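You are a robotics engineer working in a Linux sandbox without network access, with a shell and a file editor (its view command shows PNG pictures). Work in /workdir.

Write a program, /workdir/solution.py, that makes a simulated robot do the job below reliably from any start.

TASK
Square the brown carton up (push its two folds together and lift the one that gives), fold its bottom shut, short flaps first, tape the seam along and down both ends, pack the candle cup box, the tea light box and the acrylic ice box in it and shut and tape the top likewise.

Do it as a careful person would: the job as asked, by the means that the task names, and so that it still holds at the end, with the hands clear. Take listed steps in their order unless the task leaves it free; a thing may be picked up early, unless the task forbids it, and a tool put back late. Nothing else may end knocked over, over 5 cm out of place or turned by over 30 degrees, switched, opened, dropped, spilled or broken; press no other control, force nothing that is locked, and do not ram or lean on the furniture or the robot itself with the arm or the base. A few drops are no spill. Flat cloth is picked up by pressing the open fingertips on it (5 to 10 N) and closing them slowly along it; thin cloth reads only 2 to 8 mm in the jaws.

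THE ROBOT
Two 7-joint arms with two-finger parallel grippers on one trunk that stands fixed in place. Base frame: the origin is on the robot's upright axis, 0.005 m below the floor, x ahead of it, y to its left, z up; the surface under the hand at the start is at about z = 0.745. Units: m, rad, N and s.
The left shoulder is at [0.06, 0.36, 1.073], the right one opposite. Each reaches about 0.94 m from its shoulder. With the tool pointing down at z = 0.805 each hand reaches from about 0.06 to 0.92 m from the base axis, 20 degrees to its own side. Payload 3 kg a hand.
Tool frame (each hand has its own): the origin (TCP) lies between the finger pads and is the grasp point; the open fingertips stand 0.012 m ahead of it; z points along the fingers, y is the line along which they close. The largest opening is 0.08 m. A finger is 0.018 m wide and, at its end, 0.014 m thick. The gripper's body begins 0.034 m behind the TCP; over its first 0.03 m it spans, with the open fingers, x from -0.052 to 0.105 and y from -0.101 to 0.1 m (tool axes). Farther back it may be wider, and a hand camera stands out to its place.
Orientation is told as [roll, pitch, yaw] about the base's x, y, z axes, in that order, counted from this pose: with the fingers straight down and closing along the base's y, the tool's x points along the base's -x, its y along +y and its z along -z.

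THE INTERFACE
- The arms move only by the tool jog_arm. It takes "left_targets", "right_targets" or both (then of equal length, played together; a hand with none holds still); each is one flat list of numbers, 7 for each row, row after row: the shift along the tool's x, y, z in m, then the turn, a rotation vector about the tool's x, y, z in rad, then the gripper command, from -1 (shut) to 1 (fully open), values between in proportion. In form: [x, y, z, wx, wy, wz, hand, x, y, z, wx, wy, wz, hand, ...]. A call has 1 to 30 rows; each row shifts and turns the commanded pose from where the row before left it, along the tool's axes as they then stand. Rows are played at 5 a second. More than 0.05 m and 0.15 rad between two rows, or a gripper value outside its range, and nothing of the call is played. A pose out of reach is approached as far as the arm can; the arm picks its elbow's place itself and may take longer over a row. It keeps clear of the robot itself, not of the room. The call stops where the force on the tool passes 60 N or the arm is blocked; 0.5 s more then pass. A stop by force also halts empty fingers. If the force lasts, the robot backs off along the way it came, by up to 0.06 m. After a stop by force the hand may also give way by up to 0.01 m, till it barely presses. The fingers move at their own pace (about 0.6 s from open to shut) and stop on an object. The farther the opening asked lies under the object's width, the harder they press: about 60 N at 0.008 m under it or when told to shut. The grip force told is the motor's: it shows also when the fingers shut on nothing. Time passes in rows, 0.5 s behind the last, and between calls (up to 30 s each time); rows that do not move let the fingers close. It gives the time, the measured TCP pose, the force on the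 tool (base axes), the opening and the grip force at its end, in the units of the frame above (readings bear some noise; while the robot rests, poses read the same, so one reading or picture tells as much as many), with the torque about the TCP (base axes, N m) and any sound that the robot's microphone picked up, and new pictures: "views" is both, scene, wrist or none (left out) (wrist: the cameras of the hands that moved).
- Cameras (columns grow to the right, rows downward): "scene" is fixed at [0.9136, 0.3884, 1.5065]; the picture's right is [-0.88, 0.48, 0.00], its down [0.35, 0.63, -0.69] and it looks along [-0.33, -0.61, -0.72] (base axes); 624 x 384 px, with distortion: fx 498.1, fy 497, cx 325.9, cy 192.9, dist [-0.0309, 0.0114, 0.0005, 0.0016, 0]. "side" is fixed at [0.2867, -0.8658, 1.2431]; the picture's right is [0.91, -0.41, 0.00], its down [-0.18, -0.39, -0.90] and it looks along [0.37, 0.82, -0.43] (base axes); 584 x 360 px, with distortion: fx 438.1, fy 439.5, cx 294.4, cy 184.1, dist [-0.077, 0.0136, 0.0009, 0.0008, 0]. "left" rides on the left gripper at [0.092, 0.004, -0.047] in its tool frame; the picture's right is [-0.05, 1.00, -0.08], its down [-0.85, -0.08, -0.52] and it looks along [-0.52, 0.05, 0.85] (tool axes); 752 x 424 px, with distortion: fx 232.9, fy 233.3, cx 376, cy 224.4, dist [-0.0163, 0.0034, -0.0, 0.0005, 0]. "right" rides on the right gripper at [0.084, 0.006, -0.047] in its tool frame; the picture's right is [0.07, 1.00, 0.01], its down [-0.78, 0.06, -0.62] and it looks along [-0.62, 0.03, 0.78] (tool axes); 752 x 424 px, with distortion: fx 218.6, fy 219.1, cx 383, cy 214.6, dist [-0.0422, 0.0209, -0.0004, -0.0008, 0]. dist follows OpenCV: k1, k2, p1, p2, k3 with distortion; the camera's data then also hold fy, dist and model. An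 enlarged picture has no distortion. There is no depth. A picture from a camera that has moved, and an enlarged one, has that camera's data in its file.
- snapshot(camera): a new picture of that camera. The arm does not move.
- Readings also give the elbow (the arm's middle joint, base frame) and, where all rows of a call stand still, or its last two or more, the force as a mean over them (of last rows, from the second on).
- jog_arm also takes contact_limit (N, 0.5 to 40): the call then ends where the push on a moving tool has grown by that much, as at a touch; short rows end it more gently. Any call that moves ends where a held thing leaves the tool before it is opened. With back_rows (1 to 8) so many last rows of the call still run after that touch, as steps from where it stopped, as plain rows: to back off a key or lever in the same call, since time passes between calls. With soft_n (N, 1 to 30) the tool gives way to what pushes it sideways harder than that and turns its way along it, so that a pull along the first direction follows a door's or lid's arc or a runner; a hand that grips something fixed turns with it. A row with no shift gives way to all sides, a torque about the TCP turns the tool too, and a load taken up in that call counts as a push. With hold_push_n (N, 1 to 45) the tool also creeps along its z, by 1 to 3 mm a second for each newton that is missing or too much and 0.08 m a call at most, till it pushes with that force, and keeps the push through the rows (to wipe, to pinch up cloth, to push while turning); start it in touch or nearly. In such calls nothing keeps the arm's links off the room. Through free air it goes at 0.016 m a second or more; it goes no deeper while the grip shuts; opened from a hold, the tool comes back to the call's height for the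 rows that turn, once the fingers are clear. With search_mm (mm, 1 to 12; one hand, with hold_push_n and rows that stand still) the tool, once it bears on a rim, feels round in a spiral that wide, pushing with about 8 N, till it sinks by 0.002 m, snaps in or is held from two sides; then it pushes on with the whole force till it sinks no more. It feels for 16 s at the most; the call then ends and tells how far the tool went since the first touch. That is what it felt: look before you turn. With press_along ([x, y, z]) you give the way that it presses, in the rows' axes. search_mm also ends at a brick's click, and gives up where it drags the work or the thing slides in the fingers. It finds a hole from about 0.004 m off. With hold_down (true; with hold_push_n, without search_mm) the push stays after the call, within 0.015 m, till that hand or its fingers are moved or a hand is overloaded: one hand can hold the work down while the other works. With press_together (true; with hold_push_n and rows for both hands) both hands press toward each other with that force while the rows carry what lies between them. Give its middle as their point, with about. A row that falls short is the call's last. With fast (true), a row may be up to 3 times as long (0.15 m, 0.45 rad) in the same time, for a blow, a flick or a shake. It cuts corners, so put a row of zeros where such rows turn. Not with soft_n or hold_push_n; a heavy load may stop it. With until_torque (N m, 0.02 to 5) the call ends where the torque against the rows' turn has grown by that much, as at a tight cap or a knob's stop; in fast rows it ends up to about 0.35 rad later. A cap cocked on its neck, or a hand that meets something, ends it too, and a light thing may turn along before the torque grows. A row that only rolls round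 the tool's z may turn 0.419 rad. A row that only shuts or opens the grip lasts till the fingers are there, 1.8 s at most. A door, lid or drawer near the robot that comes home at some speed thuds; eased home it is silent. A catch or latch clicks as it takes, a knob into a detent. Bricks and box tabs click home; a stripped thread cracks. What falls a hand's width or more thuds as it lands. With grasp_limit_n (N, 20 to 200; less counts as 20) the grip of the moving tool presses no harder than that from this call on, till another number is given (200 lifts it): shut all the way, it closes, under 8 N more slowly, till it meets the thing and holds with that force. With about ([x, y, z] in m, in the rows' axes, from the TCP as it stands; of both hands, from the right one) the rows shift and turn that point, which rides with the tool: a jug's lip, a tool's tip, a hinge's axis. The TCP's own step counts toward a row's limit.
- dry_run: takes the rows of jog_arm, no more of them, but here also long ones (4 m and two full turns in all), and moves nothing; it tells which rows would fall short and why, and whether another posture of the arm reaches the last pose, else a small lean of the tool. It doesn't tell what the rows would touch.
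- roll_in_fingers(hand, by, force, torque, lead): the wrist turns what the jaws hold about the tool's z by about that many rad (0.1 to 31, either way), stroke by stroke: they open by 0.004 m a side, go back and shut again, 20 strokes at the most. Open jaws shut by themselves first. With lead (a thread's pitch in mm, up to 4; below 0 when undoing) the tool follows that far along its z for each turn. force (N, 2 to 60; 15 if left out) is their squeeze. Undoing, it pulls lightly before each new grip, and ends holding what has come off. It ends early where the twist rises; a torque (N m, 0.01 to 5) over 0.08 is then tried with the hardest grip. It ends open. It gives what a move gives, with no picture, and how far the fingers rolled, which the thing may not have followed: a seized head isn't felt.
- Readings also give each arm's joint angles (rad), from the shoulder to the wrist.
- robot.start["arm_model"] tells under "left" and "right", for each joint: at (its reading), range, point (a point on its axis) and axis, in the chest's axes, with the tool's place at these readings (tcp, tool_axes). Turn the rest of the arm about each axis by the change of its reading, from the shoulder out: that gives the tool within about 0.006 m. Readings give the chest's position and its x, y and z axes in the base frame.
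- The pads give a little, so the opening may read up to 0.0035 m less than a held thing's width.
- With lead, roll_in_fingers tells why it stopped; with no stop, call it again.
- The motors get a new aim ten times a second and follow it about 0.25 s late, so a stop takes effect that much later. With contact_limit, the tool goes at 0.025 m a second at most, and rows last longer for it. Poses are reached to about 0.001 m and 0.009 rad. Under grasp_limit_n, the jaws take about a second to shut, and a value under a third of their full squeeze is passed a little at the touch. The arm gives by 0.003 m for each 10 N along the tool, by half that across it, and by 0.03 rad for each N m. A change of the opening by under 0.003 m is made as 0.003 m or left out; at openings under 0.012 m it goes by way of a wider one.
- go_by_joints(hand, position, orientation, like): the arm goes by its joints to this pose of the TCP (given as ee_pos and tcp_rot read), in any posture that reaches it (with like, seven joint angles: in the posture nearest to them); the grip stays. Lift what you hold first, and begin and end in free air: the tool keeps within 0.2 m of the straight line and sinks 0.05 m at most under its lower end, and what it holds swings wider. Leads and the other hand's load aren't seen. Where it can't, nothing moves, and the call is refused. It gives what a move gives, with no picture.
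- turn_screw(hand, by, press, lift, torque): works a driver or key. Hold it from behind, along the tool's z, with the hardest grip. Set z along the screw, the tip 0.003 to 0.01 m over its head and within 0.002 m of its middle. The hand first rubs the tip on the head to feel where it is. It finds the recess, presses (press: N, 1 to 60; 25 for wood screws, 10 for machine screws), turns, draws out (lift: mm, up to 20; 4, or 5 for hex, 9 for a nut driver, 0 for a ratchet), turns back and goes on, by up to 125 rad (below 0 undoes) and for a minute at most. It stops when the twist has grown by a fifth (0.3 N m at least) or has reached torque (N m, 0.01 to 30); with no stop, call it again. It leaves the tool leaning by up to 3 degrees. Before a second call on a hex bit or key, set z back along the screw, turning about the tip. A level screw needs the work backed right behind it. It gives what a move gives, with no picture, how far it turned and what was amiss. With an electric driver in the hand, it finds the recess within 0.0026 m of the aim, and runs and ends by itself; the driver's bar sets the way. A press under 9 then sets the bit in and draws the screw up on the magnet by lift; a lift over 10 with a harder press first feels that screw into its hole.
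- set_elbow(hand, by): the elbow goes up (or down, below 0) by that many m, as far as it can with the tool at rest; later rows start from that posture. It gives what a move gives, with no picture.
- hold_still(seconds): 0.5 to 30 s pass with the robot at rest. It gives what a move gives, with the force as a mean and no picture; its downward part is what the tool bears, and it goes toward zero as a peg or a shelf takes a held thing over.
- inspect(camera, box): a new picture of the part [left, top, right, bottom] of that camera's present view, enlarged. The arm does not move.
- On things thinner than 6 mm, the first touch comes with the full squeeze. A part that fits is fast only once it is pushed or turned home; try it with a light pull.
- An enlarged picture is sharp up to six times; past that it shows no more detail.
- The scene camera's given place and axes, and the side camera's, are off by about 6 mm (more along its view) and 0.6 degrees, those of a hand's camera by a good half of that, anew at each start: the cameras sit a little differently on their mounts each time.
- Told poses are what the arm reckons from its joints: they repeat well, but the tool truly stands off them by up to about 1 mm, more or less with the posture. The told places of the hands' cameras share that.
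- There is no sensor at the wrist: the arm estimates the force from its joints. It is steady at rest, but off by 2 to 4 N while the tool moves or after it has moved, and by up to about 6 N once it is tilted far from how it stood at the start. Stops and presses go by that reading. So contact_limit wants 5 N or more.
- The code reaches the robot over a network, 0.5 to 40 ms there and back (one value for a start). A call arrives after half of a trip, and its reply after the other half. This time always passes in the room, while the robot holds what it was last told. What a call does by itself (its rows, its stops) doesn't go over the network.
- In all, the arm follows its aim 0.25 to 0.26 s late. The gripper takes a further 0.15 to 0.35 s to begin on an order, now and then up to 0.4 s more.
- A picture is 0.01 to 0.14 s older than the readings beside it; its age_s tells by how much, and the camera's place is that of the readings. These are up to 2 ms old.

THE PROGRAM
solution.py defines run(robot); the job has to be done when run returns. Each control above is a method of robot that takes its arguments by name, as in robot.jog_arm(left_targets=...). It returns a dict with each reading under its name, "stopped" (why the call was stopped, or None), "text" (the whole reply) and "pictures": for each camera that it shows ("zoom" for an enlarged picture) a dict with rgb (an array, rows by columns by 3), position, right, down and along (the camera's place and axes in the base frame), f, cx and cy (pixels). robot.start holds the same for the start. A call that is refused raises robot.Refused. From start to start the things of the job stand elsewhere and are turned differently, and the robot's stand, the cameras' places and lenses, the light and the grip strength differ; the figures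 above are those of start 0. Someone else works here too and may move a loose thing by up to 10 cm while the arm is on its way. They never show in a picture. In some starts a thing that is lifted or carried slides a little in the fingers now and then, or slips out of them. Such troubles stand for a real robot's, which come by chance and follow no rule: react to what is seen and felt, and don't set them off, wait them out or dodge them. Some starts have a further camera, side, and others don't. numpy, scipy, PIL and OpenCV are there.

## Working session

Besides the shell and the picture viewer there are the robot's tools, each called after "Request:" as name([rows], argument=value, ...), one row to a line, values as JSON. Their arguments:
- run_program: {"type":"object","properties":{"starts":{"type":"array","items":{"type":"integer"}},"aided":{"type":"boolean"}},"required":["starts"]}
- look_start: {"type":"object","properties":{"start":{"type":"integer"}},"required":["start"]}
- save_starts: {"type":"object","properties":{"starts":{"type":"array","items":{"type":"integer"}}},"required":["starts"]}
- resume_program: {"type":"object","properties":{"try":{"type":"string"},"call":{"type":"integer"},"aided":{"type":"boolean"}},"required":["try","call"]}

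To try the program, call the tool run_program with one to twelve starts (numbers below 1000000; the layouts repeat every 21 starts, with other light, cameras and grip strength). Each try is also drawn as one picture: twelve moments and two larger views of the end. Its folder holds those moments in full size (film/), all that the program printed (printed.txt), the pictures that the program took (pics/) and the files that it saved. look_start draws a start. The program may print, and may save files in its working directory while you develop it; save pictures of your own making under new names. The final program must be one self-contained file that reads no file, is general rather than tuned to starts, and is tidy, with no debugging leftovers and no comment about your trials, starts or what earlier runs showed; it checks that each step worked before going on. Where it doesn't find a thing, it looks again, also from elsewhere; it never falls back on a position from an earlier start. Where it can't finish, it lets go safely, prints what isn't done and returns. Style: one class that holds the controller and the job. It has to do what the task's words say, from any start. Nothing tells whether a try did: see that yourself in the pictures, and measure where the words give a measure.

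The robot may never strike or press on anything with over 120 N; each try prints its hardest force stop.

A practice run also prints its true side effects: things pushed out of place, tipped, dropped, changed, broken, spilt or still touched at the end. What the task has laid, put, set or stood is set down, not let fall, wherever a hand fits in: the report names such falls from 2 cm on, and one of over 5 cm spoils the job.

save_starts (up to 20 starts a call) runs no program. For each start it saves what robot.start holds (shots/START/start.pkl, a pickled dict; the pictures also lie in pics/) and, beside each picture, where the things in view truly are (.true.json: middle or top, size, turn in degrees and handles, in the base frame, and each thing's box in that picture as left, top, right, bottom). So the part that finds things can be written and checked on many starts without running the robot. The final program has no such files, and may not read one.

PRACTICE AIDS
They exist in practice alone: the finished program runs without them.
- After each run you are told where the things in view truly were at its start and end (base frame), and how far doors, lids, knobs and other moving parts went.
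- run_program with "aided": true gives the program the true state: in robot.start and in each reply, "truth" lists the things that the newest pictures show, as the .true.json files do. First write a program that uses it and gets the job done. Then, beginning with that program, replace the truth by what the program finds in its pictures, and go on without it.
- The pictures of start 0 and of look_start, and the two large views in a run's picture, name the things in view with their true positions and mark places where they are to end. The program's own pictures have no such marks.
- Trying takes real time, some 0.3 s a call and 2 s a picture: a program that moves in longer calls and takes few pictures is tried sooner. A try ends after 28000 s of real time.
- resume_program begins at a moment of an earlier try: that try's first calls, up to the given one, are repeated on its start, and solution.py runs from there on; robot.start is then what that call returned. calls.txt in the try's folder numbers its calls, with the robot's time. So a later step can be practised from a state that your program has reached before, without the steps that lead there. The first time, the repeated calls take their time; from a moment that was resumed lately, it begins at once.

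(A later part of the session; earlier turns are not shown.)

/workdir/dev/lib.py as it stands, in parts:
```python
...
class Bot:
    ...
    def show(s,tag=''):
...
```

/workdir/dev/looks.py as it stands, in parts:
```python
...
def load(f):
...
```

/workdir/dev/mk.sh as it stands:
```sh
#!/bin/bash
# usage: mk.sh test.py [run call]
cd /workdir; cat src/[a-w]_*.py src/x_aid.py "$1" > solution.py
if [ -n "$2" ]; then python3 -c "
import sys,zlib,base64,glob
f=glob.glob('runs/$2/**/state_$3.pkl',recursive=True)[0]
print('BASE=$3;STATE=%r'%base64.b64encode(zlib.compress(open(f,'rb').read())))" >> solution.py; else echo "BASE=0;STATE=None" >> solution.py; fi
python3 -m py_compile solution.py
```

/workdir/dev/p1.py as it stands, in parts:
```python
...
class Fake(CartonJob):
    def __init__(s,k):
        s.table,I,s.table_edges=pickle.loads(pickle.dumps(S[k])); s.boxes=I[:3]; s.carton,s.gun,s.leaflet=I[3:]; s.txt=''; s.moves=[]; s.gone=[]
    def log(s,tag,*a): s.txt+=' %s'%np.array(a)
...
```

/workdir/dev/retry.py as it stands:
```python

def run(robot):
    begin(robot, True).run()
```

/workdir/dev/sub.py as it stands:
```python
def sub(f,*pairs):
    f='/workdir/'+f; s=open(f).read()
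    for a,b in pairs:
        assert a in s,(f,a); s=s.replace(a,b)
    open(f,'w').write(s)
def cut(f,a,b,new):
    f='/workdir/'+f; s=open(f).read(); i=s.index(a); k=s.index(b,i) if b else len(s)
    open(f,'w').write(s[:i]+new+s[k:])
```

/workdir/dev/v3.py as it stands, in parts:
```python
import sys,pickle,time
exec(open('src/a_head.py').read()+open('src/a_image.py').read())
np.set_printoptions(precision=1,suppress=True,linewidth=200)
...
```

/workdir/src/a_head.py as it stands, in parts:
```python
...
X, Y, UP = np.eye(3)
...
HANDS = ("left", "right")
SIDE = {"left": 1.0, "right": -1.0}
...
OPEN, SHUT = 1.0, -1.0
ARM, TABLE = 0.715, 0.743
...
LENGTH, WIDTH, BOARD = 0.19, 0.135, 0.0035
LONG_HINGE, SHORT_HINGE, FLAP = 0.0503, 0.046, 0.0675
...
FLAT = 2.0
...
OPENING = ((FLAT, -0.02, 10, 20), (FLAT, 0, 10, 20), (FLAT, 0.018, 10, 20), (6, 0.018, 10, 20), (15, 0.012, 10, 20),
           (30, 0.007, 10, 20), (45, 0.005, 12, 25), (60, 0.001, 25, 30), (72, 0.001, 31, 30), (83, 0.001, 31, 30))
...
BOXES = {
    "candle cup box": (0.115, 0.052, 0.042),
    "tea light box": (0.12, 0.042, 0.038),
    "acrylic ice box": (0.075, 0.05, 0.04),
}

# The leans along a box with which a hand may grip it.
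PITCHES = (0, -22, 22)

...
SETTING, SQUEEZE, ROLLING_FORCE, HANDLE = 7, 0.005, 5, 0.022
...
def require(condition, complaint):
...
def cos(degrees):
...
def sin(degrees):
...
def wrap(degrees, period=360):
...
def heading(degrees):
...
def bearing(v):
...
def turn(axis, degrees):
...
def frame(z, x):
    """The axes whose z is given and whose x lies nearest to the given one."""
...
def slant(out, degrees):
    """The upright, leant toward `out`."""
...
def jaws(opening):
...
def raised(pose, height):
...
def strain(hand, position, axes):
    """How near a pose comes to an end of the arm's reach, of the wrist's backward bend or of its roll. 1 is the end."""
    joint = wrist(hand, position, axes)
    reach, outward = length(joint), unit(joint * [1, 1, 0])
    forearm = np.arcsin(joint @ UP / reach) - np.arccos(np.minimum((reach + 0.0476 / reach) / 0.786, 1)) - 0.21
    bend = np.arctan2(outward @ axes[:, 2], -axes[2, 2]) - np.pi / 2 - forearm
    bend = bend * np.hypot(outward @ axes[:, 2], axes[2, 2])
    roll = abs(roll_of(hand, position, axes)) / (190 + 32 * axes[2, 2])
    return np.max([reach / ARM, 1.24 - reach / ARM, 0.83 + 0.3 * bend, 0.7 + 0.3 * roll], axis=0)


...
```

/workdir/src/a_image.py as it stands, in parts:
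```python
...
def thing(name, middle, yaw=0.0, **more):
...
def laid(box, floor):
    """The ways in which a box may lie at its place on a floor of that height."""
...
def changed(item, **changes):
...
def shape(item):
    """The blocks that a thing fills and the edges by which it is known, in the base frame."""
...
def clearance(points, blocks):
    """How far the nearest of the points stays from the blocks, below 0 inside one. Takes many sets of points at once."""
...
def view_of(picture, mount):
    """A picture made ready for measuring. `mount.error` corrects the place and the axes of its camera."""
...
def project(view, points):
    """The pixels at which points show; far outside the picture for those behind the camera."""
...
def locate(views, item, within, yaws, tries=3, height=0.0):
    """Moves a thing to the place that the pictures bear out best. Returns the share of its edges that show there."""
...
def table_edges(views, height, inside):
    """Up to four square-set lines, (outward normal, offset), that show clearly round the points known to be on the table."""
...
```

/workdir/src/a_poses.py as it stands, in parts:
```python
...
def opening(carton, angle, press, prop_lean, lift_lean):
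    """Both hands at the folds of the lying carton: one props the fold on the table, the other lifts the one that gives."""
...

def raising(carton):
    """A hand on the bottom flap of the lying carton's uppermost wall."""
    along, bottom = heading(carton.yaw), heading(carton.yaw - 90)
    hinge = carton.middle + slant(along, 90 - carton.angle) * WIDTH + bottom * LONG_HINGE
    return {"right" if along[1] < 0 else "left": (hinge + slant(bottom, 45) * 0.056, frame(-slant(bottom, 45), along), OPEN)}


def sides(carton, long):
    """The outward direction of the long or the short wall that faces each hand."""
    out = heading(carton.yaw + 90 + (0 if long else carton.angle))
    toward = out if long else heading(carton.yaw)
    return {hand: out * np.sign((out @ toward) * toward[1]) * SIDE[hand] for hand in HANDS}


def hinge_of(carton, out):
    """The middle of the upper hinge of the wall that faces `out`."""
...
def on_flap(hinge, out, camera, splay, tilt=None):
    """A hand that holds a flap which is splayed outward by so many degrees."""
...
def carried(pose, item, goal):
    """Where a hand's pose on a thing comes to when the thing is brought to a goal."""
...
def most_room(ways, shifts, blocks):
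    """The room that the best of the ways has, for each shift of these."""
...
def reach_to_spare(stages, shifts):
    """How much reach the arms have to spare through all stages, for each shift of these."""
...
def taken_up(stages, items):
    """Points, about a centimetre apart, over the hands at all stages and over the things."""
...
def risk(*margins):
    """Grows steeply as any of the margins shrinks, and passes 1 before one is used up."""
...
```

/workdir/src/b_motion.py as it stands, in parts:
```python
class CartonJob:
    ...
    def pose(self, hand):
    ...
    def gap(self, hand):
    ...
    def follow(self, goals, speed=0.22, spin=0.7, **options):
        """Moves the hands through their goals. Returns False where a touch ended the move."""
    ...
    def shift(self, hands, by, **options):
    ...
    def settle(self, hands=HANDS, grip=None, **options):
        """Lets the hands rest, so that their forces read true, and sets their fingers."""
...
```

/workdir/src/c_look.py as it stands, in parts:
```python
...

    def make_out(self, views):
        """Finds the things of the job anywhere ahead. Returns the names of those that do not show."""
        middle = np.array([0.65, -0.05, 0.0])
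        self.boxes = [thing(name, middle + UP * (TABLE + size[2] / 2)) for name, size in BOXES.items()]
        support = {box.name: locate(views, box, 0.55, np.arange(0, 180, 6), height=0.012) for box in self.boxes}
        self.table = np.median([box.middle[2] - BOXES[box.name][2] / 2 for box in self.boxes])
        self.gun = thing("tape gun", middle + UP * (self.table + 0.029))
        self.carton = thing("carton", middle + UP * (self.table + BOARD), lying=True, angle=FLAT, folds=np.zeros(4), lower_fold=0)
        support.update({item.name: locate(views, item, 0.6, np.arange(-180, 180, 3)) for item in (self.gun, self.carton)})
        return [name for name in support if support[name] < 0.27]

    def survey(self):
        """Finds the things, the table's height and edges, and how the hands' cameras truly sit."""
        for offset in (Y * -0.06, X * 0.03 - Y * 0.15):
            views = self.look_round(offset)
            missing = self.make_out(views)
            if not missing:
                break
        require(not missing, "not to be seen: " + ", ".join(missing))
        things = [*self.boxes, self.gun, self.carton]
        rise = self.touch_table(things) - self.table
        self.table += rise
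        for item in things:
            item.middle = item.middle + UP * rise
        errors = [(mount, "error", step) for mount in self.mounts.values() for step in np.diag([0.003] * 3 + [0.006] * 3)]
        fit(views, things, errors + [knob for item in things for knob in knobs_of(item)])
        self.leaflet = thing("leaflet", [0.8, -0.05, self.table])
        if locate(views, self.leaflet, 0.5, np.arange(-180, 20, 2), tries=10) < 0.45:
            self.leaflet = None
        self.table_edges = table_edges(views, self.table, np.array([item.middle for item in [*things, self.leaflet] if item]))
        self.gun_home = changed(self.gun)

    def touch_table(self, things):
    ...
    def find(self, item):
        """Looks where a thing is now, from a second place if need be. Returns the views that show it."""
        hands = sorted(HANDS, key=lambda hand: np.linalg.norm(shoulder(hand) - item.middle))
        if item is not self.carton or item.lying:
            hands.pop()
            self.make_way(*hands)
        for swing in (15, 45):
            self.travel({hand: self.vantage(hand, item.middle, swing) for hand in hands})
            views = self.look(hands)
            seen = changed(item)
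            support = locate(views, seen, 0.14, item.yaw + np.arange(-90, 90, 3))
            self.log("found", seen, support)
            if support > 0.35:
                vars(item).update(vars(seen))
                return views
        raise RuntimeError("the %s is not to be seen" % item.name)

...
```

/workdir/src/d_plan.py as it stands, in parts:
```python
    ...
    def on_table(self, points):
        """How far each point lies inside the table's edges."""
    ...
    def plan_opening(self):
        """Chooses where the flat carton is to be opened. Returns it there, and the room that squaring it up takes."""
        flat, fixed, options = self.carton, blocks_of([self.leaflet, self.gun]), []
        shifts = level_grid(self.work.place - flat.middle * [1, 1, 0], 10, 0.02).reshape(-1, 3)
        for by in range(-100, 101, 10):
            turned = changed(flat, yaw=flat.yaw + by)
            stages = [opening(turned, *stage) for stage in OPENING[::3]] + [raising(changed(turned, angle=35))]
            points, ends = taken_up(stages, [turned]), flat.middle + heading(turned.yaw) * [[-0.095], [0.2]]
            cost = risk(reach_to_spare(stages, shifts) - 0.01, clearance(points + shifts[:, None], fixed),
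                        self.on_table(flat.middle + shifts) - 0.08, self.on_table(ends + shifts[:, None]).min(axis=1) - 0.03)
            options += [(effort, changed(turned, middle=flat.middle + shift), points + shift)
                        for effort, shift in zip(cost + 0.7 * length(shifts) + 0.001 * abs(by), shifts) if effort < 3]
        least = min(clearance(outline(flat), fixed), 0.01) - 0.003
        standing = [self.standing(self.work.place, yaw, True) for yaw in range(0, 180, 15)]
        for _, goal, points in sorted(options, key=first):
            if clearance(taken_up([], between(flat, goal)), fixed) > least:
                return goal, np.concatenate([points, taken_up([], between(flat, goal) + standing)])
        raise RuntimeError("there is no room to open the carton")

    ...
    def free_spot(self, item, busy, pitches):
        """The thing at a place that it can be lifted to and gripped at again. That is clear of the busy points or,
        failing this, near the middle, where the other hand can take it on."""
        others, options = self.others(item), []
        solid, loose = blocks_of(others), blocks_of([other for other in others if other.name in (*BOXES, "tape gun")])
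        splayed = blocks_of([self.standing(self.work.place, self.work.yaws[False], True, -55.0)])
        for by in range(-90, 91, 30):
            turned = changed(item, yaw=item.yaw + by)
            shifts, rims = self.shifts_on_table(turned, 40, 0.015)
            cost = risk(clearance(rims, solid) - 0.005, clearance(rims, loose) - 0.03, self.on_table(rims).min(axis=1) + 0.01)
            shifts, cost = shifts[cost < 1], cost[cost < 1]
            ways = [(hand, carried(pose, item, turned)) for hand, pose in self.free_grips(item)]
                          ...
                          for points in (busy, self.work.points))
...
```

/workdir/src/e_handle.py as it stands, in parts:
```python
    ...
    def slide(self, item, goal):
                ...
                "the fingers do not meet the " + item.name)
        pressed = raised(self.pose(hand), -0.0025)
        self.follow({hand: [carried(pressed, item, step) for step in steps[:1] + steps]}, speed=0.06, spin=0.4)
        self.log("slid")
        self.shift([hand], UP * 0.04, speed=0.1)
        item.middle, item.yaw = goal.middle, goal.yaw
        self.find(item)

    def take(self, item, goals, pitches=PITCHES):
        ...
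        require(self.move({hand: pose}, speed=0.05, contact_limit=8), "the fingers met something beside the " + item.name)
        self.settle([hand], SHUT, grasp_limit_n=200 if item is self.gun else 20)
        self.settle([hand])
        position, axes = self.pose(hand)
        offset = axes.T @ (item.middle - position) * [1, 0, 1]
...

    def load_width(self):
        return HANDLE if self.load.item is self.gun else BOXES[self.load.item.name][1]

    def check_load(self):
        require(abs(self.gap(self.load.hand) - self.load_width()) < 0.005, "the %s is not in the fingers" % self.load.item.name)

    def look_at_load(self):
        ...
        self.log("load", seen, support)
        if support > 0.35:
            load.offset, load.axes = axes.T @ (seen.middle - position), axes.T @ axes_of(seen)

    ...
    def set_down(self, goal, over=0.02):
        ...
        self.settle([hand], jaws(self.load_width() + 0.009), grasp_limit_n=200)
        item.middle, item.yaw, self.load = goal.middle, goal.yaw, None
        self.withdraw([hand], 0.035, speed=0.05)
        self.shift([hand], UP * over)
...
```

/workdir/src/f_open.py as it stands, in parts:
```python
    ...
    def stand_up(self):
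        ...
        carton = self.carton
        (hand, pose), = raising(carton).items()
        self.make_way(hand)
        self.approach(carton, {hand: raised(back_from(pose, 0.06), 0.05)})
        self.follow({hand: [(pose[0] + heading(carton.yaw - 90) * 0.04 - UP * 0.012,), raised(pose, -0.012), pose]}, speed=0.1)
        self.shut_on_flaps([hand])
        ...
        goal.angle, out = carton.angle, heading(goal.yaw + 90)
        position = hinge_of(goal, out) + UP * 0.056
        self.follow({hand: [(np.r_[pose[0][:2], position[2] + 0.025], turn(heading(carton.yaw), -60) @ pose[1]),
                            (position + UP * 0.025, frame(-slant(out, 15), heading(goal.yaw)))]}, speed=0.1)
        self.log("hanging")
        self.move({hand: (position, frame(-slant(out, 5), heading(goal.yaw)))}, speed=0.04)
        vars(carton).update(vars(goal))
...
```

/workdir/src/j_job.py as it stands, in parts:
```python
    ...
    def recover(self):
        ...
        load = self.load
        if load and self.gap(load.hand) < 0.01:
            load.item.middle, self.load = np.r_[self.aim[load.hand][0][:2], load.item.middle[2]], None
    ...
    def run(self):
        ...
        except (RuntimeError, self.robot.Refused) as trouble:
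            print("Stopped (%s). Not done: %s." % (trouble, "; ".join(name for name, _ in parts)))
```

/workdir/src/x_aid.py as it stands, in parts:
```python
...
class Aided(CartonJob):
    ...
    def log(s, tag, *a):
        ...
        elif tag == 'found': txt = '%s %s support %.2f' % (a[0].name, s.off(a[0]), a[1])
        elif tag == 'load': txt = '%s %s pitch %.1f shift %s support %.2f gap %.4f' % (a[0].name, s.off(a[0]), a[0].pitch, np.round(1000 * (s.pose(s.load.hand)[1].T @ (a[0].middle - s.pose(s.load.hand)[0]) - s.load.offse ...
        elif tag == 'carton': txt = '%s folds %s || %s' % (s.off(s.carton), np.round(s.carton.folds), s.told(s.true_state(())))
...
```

```bash
cd /workdir && cat > tmp/ed.py <<'EOF'
exec(open('/workdir/dev/sub.py').read())
cut('src/a_poses.py', 'def raising(carton):', 'def sides(', '''def raising(carton, away=0.0):
    """The ways, (hand, pose), to take the bottom flap of the lying carton's uppermost wall, or to stand `away` from it."""
    along, bottom = heading(carton.yaw), heading(carton.yaw - 90)
    hinge = carton.middle + slant(along, 90 - carton.angle) * WIDTH + bottom * (LONG_HINGE + away)
    return [(hand, (*on_flap(hinge + slant(bottom, 45) * 0.006, bottom, along * along[1] * SIDE[hand], 45), OPEN))
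            for hand in HANDS]


''')
sub('src/d_plan.py', ('''            stages = [opening(turned, *stage) for stage in OPENING[::3]] + [raising(changed(turned, angle=35))]
            points, ends = taken_up(stages, [turned]), flat.middle + heading(turned.yaw) * [[-0.095], [0.2]]
            cost = risk(reach_to_spare(stages, shifts) - 0.01, clearance(points + shifts[:, None], fixed),
                        self.on_table(flat.middle + shifts) - 0.08, self.on_table(ends + shifts[:, None]).min(axis=1) - 0.03)
''', '''            stages, ways = [opening(turned, *stage) for stage in OPENING[::3]], raising(changed(turned, angle=35), 0.02)
            points = taken_up(stages + [dict(ways)], [turned])
            ends = flat.middle + heading(turned.yaw) * [[-0.095], [0.2]] + shifts[:, None]
            cost = risk(reach_to_spare(stages, shifts) - 0.01, most_room(ways, shifts, fixed) - 0.01,
                        clearance(points + shifts[:, None], fixed),
                        self.on_table(flat.middle + shifts) - 0.08, self.on_table(ends).min(axis=1) - 0.03)
'''))
sub('src/f_open.py', ('''        (hand, pose), = raising(carton).items()
''', '''        (hand, pose), (_, before) = min(zip(raising(carton), raising(carton, 0.04)),
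                                        key=lambda ways: max(strain(hand, *pose[:2]) for hand, pose in ways))
'''), ('''[(pose[0] + heading(carton.yaw - 90) * 0.04 - UP * 0.012,), raised(pose, -0.012), pose]''', '''[raised(before, -0.012), raised(pose, -0.012), pose]'''),
('''        position = hinge_of(goal, out) + UP * 0.056
''', '''        position, camera = hinge_of(goal, out) + UP * 0.056, turn(UP, goal.yaw - carton.yaw) @ pose[1][:, 0]
'''), ('frame(-slant(out, 15), heading(goal.yaw))', 'frame(-slant(out, 15), camera)'), ('frame(-slant(out, 5), heading(goal.yaw))', 'frame(-slant(out, 5), camera)'))
cut('src/c_look.py', '    def make_out(self, views):', '    def survey(self):', '''    def spot(self, views, item, within, yaws, height=0.0):
        """A thing as the views bear it out best, and the share of its edges that show. A box may lie on either face,
        on the table or on the flat carton."""
        trials = laid(item, self.table) if item.name in BOXES else [changed(item)]
        if item.name in BOXES and not height and self.carton.lying:
            trials += laid(item, self.table + 3 * BOARD)
        found = [(locate(views, trial, within, yaws, height=height), trial) for trial in trials]
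        return max(found, key=lambda entry: entry[0] + 0.04 * (entry is found[0]))[::-1]

    def make_out(self, views):
        """Finds the things of the job anywhere ahead. Returns the names of those that do not show."""
        middle, self.table = np.array([0.65, -0.05, 0.0]), TABLE
        found = [self.spot(views, thing(name, middle), 0.55, np.arange(0, 180, 6), 0.012) for name in BOXES]
        self.table = np.median([box.middle[2] - box.size[2] / 2 for box, _ in found])
        flat = thing("carton", middle + UP * (self.table + BOARD), lying=True, angle=FLAT, folds=np.zeros(4), lower_fold=0)
        found += [self.spot(views, item, 0.6, np.arange(-180, 180, 3))
                  for item in (thing("tape gun", middle + UP * (self.table + 0.029)), flat)]
        *self.boxes, self.gun, self.carton = map(first, found)
        return [item.name for item, support in found if support < 0.27]

''')
sub('src/c_look.py', ('''        for item in things:
            item.middle = item.middle + UP * rise
''', '''        for item in things:
            item.middle[2] = self.table + item.size[2] / 2 if item.name in BOXES else item.middle[2] + rise
'''), ('''        self.gun_home = changed(self.gun)
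''', '''        if self.leaflet:
            to_wall = heading(self.leaflet.yaw + 90)
            self.table_edges.append((to_wall, self.leaflet.middle @ to_wall + 0.06))
        self.gun_home = changed(self.gun)
'''), ('''            seen = changed(item)
            support = locate(views, seen, 0.14, item.yaw + np.arange(-90, 90, 3))
''', '''            seen, support = self.spot(views, item, within, item.yaw + np.arange(-90, 90, 3))
'''), ('for swing in (15, 45):', 'for swing, within in ((15, 0.14), (45, 0.25)):'),
('            if support > 0.35:\n                vars(item)', '            if support > (0.35 if item is self.carton else 0.5):\n                vars(item)'))
cut('src/e_handle.py', '        pressed = raised(self.pose(hand), -0.0025)', '        self.shift([hand], UP * 0.04, speed=0.1)', '''        self.follow({hand: [carried(self.aim[hand], item, step) for step in steps[:1] * 5 + steps]}, speed=0.07, spin=0.4,
                    hold_push_n={"carton": 16, "tape gun": 10}.get(item.name, 7), press_along=(-UP @ pose[1]).tolist())
        self.log("slid")
        self.aim[hand] = self.pose(hand)
''')
sub('src/e_handle.py', ('''        self.settle([hand], SHUT, grasp_limit_n=200 if item is self.gun else 20)
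        self.settle([hand])
''', '''        self.close_on(hand, item)
'''), ('''    def load_width(self):
        return HANDLE if self.load.item is self.gun else BOXES[self.load.item.name][1]

    def check_load(self):
        require(abs(self.gap(self.load.hand) - self.load_width()) < 0.005, "the %s is not in the fingers" % self.load.item.name)
''', '''    def close_on(self, hand, item):
        """Grips the gun with full force and a box gently. The soft one is not squeezed by more than it can spring back."""
        self.settle([hand], jaws(item.size[1] - 0.003) if item.name == SOFT else SHUT,
                    grasp_limit_n=200 if item is self.gun else 20)
        self.settle([hand])

    def load_width(self):
        return HANDLE if self.load.item is self.gun else self.load.item.size[1]

    def has_load(self):
        return abs(self.gap(self.load.hand) - self.load_width()) < 0.005 and self.reading[self.load.hand + "_finger_force"] > 3

    def check_load(self):
        require(self.has_load(), "the %s is not in the fingers" % self.load.item.name)
'''), ('''        item.middle, item.yaw, self.load = goal.middle, goal.yaw, None
''', '''        item.middle, item.yaw, self.load = goal.middle, goal.yaw, None
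'''))
sub('src/d_plan.py', ('''            turned = changed(item, yaw=item.yaw + by)
            shifts, rims''', '''            turned = changed(item, yaw=item.yaw + by)
            if item.name in BOXES:
                turned.middle = np.r_[item.middle[:2], self.table + item.size[2] / 2]
            shifts, rims'''))
sub('src/a_head.py', ('''
# The leans along''', '''SOFT = "candle cup box"
# The leans along'''))
sub('src/j_job.py', ('if load and self.gap(load.hand) < 0.01:', 'if load and not self.has_load():'))
sub('src/x_aid.py', ("support %.2f gap %.4f' %", "support %.2f gap %.4f %.0f N' %"), ("a[1], s.gap(s.load.hand))", "a[1], s.gap(s.load.hand), s.reading[s.load.hand + '_finger_force'])"))
sub('dev/p1.py', ("s.txt=''; ", "s.txt=''; [setattr(b,'size',BOXES[b.name]) for b in s.boxes]; w=heading(s.leaflet.yaw+90); s.table_edges.append((w,s.leaflet.middle@w+0.06)); "))
EOF
python3 tmp/ed.py; time OMP_NUM_THREADS=1 python3 dev/p1.py
```

```text
0 [ 0.67 -0.06] [0, -90]  [36.77 20.97] can tea | tap | tea 19s
1 [ 0.69 -0.1 ] [0, -90]  [19.65 17.03] can tea acr | | tea(slide) 22s
2 [ 0.69 -0.13] [0, -100]  [26.66 11.41] can | tap(slide) tap acr | can 19s
3 [ 0.69 -0.1 ] [0, -90]  [22.38 18.37] acr can(slide) can tea | tap | tea 20s
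5 [ 0.69 -0.1 ] [0, -90]  [19.64 17.  ] acr | tap(slide) tap | 13s
4 [ 0.69 -0.1 ] [0, -90]  [20.06 17.24] tea acr | tap(slide) tap | tea 18s
7 [ 0.69 -0.1 ] [0, -90]  [19.89 17.17] can tea acr | tap(slide) tap acr | acr 23s
6 [ 0.69 -0.1 ] [0, -90]  [25.69 18.25] can tea | tap(slide) tap acr | 25s
8 [ 0.69 -0.1 ] [0, -90]  [23.8  19.03] can tea | !!the tape gun cannot be got at 12s
9 [ 0.67 -0.06] [0, -90]  [29.95 22.03] can tea acr | tap(slide) tap acr | 22s
10 [0.66 0.03] [5, -90]  [48.98 35.12] can tea tea tea tea tea !!the tea light box stays in the way 19s
11 [ 0.69 -0.1 ] [0, -90]  [21.07 17.62] can acr | | 12s
12 [ 0.69 -0.13] [0, -100]  [26.19 11.29] acr | tap(slide) tap | 15s
14 [0.64 0.05] [5, -90]  [94.6  35.45] can tea acr | | 15s
13 [ 0.69 -0.1 ] [0, -90]  [23.73 17.62] can tea acr tap | | 27s
16 [ 0.69 -0.13] [0, -100]  [27.18 11.55] can tea acr | tap | 22s
15 [ 0.69 -0.13] [0, -100]  [26.23 11.35] can tea acr | tap(slide) tap tea | 24s
17 [ 0.67 -0.06] [0, -90]  [49.17 22.93] can acr | | 13s
18 [0.61 0.13] [10, -80]  [102.66  26.73] can tea acr | | 18s
19 [0.64 0.05] [5, -90]  [89.06 35.78] can tea acr | | tea(slide) tea 20s
20 [ 0.69 -0.1 ] [0, -90]  [19.81 17.1 ] can tea | tap(slide) tap | can 18s
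real	3m21.163s
user	6m20.526s
sys	0m8.197s
```

```bash
cd /workdir && cat > tmp/ed.py <<'EOF'
exec(open('/workdir/dev/sub.py').read())
cut('src/a_head.py', '    bend = np.arctan2(outward', '    roll = abs(roll_of', '''    bend = axes[2, 2] * np.cos(forearm) - outward @ axes[:, 2] * np.sin(forearm) - (np.cross(UP, outward) @ axes[:, 2]) ** 2
''')
sub('src/a_head.py', ('0.83 + 0.3 * bend', '0.78 + 0.4 * bend'))
EOF
python3 tmp/ed.py; time OMP_NUM_THREADS=1 python3 dev/p1.py
```

```text
0 [ 0.56 -0.02] [0, -90]  [0.19 0.02] tea acr | can | 17s
1 [ 0.59 -0.03] [0, -90]  [0.17 0.03] can tea acr | acr | 24s
3 [ 0.56 -0.02] [0, -90]  [0.18 0.01] acr can(slide) can tea | | 17s
2 [ 0.61 -0.02] [0, -90]  [0.18 0.03] can tea acr | tap(slide) acr | can tea 25s
4 [ 0.58 -0.02] [0, -90]  [0.17 0.01] can tea acr | tap(slide) | can tea(slide) 21s
5 [ 0.59 -0.02] [0, -90]  [0.18 0.03] can acr | tap(slide) tea | 20s
7 [ 0.62 -0.13] [0, -90]  [0.33 0.09] can tea | tap(slide) | acr 13s
6 [ 0.56 -0.02] [0, -90]  [0.18 0.01] can tea | tap(slide) acr | 20s
8 [0.56 0.  ] [0, -90]  [0.2  0.01] can tea | tap(slide) acr | 16s
9 [ 0.58 -0.05] [0, -90]  [0.25 0.05] can tea acr | tap(slide) acr | tea 20s
10 [0.51 0.16] [10, -90]  [0.4  0.12] can tea tea tea tea tea !!the tea light box stays in the way 19s
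12 [ 0.59 -0.03] [0, -90]  [0.16 0.03] tea acr | tap(slide) | 18s
11 [ 0.58 -0.02] [0, -90]  [0.17 0.01] can tea acr | acr | 27s
14 [0.48 0.06] [10, -90]  [0.47 0.08] can tea acr | | tea 16s
13 [ 0.61 -0.02] [0, -90]  [0.27 0.09] can tea acr | tap | tea 29s
15 [ 0.61 -0.05] [0, -90]  [0.2  0.05] can tea acr | tap(slide) tea | tea 26s
16 [0.61 0.02] [0, -80]  [0.23 0.08] can tea acr | | 18s
17 [0.56 0.02] [0, -90]  [0.27 0.03] can tea acr | | 16s
18 [0.46 0.08] [10, -90]  [0.43 0.08] can tea acr | | 17s
19 [0.51 0.03] [5, -90]  [0.34 0.04] can tea | acr | tea 18s
20 [ 0.59 -0.03] [0, -90]  [0.18 0.04] can tea | tap(slide) | can 16s
real	3m28.088s
user	6m37.583s
sys	0m7.632s
```

```bash
cd /workdir && cat > tmp/t.py <<'EOF'
exec(open('/workdir/dev/looks.py').read())
S=pickle.load(open('data/scenes.pkl','rb'))
for k in range(21):
    t,I,E=S[k]; l=I[5]; w=heading(l.yaw+90)
    print(k,[(round(wrap(bearing(n)-l.yaw-90)),round(float(o-n@l.middle),3)) for n,o in E],end='; ')
st=pickle.load(open('runs/061_start10/state_12.pkl','rb')); print(st['leaflet'].middle,st['table_edges'])
EOF
python3 tmp/t.py; OMP_NUM_THREADS=1 python3 dev/p1.py 10;  python3 - <<'EOF'
import cv2,numpy as np
a=cv2.imread('/workdir/tmp/a.png')[:,:330]; a=cv2.resize(a,None,fx=2,fy=2)
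b=cv2.imread('/workdir/runs/061_start10/film/05_116s.png'); b=cv2.resize(b,None,fx=600/b.shape[0],fy=600/b.shape[0])
cv2.imwrite('/workdir/tmp/a.png',np.hstack([a,b]))
EOF
```

```text
0 [(97, 0.5), (-173, 0.56)]; 1 [(86, 0.382), (176, 0.594)]; 2 [(90, 0.423), (-180, 0.577)]; 3 [(106, 0.313), (-164, 0.55)]; 4 [(90, 0.423), (180, 0.576)]; 5 [(90, 0.425), (-180, 0.58)]; 6 [(101, 0.3), (-169, 0.595)]; 7 [(90, 0.425), (-180, 0.577)]; 8 [(83, 0.386), (173, 0.522)]; 9 [(73, 0.295), (163, 0.551)]; 10 [(79, 0.437), (169, 0.56)]; 11 [(86, 0.334), (176, 0.617)]; 12 [(101, 0.363), (-169, 0.649)]; 13 [(97, 0.396), (-173, 0.642)]; 14 [(76, 0.469), (166, 0.576)]; 15 [(87, 0.323), (177, 0.609)]; 16 [(95, 0.386), (-175, 0.608)]; 17 [(90, 0.488), (-180, 0.59)]; 18 [(90, 0.424), (-180, 0.577)]; 19 [(97, 0.417), (-173, 0.499)]; 20 [(82, 0.39), (172, 0.59)]; [0.9251 0.389  0.7316] [(array([-0.8616,  0.5075,  0.    ]), np.float64(-0.16047805859927283)), (array([-0.5075, -0.8616,  0.    ]), np.float64(-0.2444969843231441))]
10 [0.51 0.16] [10, -90]  [0.4  0.12] can tea tea tea tea tea !!the tea light box stays in the way 19s
```

View /workdir/tmp/a.png

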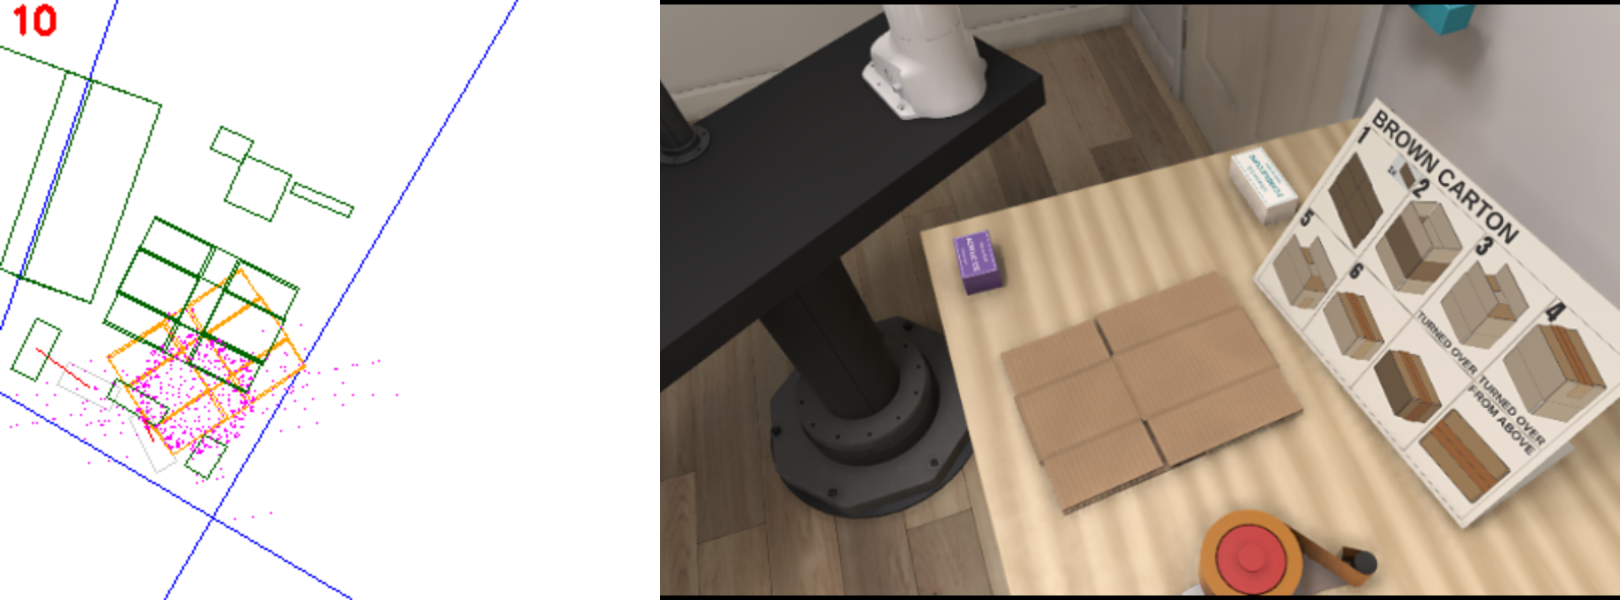

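```bash
cd /workdir && python3 - <<'EOF'
import json,glob,numpy as np
c=json.load(open(sorted(glob.glob('runs/061_start10/pics/*scene.json'))[0]))
for u,v in ((451,77),(167,149)):
    d=np.array(c['along'])+np.array(c['right'])*(u-c['cx'])/c['f']+np.array(c['down'])*(v-c['cy'])/c['f']; p=np.array(c['position']); p=p+d*(0.7316-p[2])/d[2]; print(p,p@[0.5075,0.8616,0]-0.2445)
EOF
cat > tmp/ed.py <<'EOF'
exec(open('/workdir/dev/sub.py').read())
sub('src/c_look.py', ('''            to_wall = heading(self.leaflet.yaw + 90)
            self.table_edges.append((to_wall, self.leaflet.middle @ to_wall + 0.06))
''', '''            self.table_edges.append(short_of_wall(self.leaflet, self.table_edges))
'''))
s = open('/workdir/src/a_image.py').read().rstrip('\n') + '''


def short_of_wall(leaflet, edges):
    """A line, (normal, offset), that keeps the hands off the wall behind the leaflet."""
    back = heading(leaflet.yaw + 90)
    lines = [(-normal, 0.64 - offset) for normal, offset in edges if normal @ back < -0.8]
    return lines[0] if lines else (back, leaflet.middle @ back)


'''
open('/workdir/src/a_image.py', 'w').write(s)
sub('dev/p1.py', ("w=heading(s.leaflet.yaw+90); s.table_edges.append((w,s.leaflet.middle@w+0.06));", "s.table_edges.append(short_of_wall(s.leaflet,s.table_edges));"))
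EOF
python3 tmp/ed.py; OMP_NUM_THREADS=1 python3 dev/p1.py 10 4
```

```text
[0.63864649 0.7220824  0.7316    ] 0.7017592874734886
[0.26571653 0.11270638 0.7316    ] -0.012541043893826709
10 [0.51 0.16] [10, -90]  [0.4  0.12] can tea acr | tap(slide) | acr(slide) 16s
4 [ 0.58 -0.02] [0, -90]  [0.17 0.01] can tea acr | tap(slide) | can tea(slide) 20s
```

```bash
cd /workdir && python3 - <<'EOF'
exec(open('/workdir/dev/looks.py').read())
import json
st=pickle.load(open('runs/061_start10/state_12.pkl','rb'))
fs=sorted(glob.glob('runs/061_start10/pics/*_left.png'))[:5]+sorted(glob.glob('runs/061_start10/pics/*scene.png'))[:1]
ims=[]
for f in fs[-4:]:
    c={k:np.array(v) if isinstance(v,list) else v for k,v in json.load(open(f[:-3]+'json')).items()}; im=cv2.imread(f); c['rgb']=im
    v=view_of(c,SimpleNamespace(error=np.zeros(6)))
    n=np.array([0.5075,0.8616,0]); t=np.cross(n,UP)
    g=(n*0.2445+UP*0.7316)+np.arange(1.0,0.3,-0.002)[:,None,None]*n+np.arange(0.0,1.4,0.002)[None,:,None]*t
    o=cv2.remap(im,np.float32(project(v,g)),None,1)
    for d in (0.7,0.8): cv2.line(o,(0,int((1-d)/0.002)),(60,int((1-d)/0.002)),(0,0,255))
    ims.append(o)
cv2.imwrite('tmp/a.png',np.vstack([np.hstack(ims[:2]),np.hstack(ims[2:])]))
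EOF
```

```text
(no output)
```

View /workdir/tmp/a.png

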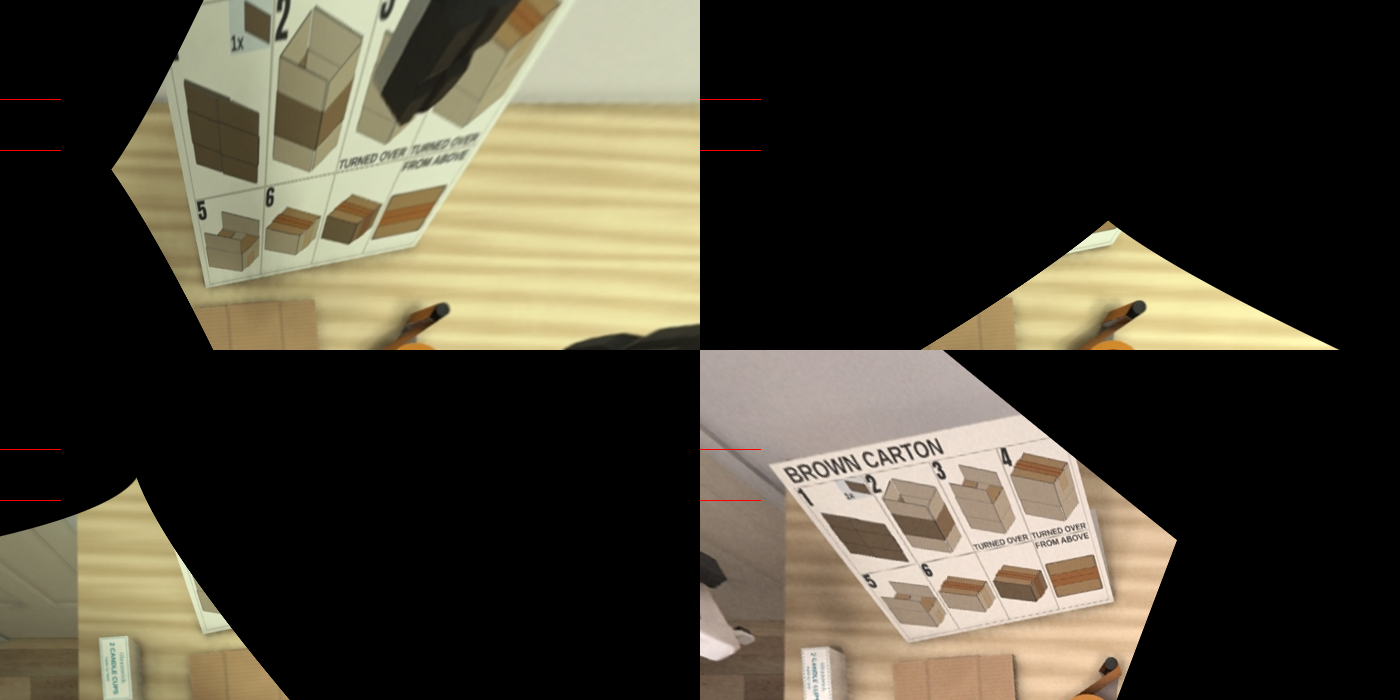

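```bash
cd /workdir && sed -i 's/print("Stopped (%s). Not done: %s." % (trouble, "; ".join(name for name, _ in parts)))/print("Stopped (%s). Not done: %s, and all that follows it." % (trouble, parts[0][0]))/' src/j_job.py && cat >> src/x_aid.py <<'EOF'
_print = print
def print(*a):
    if a[0] != 'Trouble:': _print(*a)
EOF
dev/mk.sh dev/retry.py
```

```text
(no output)
```

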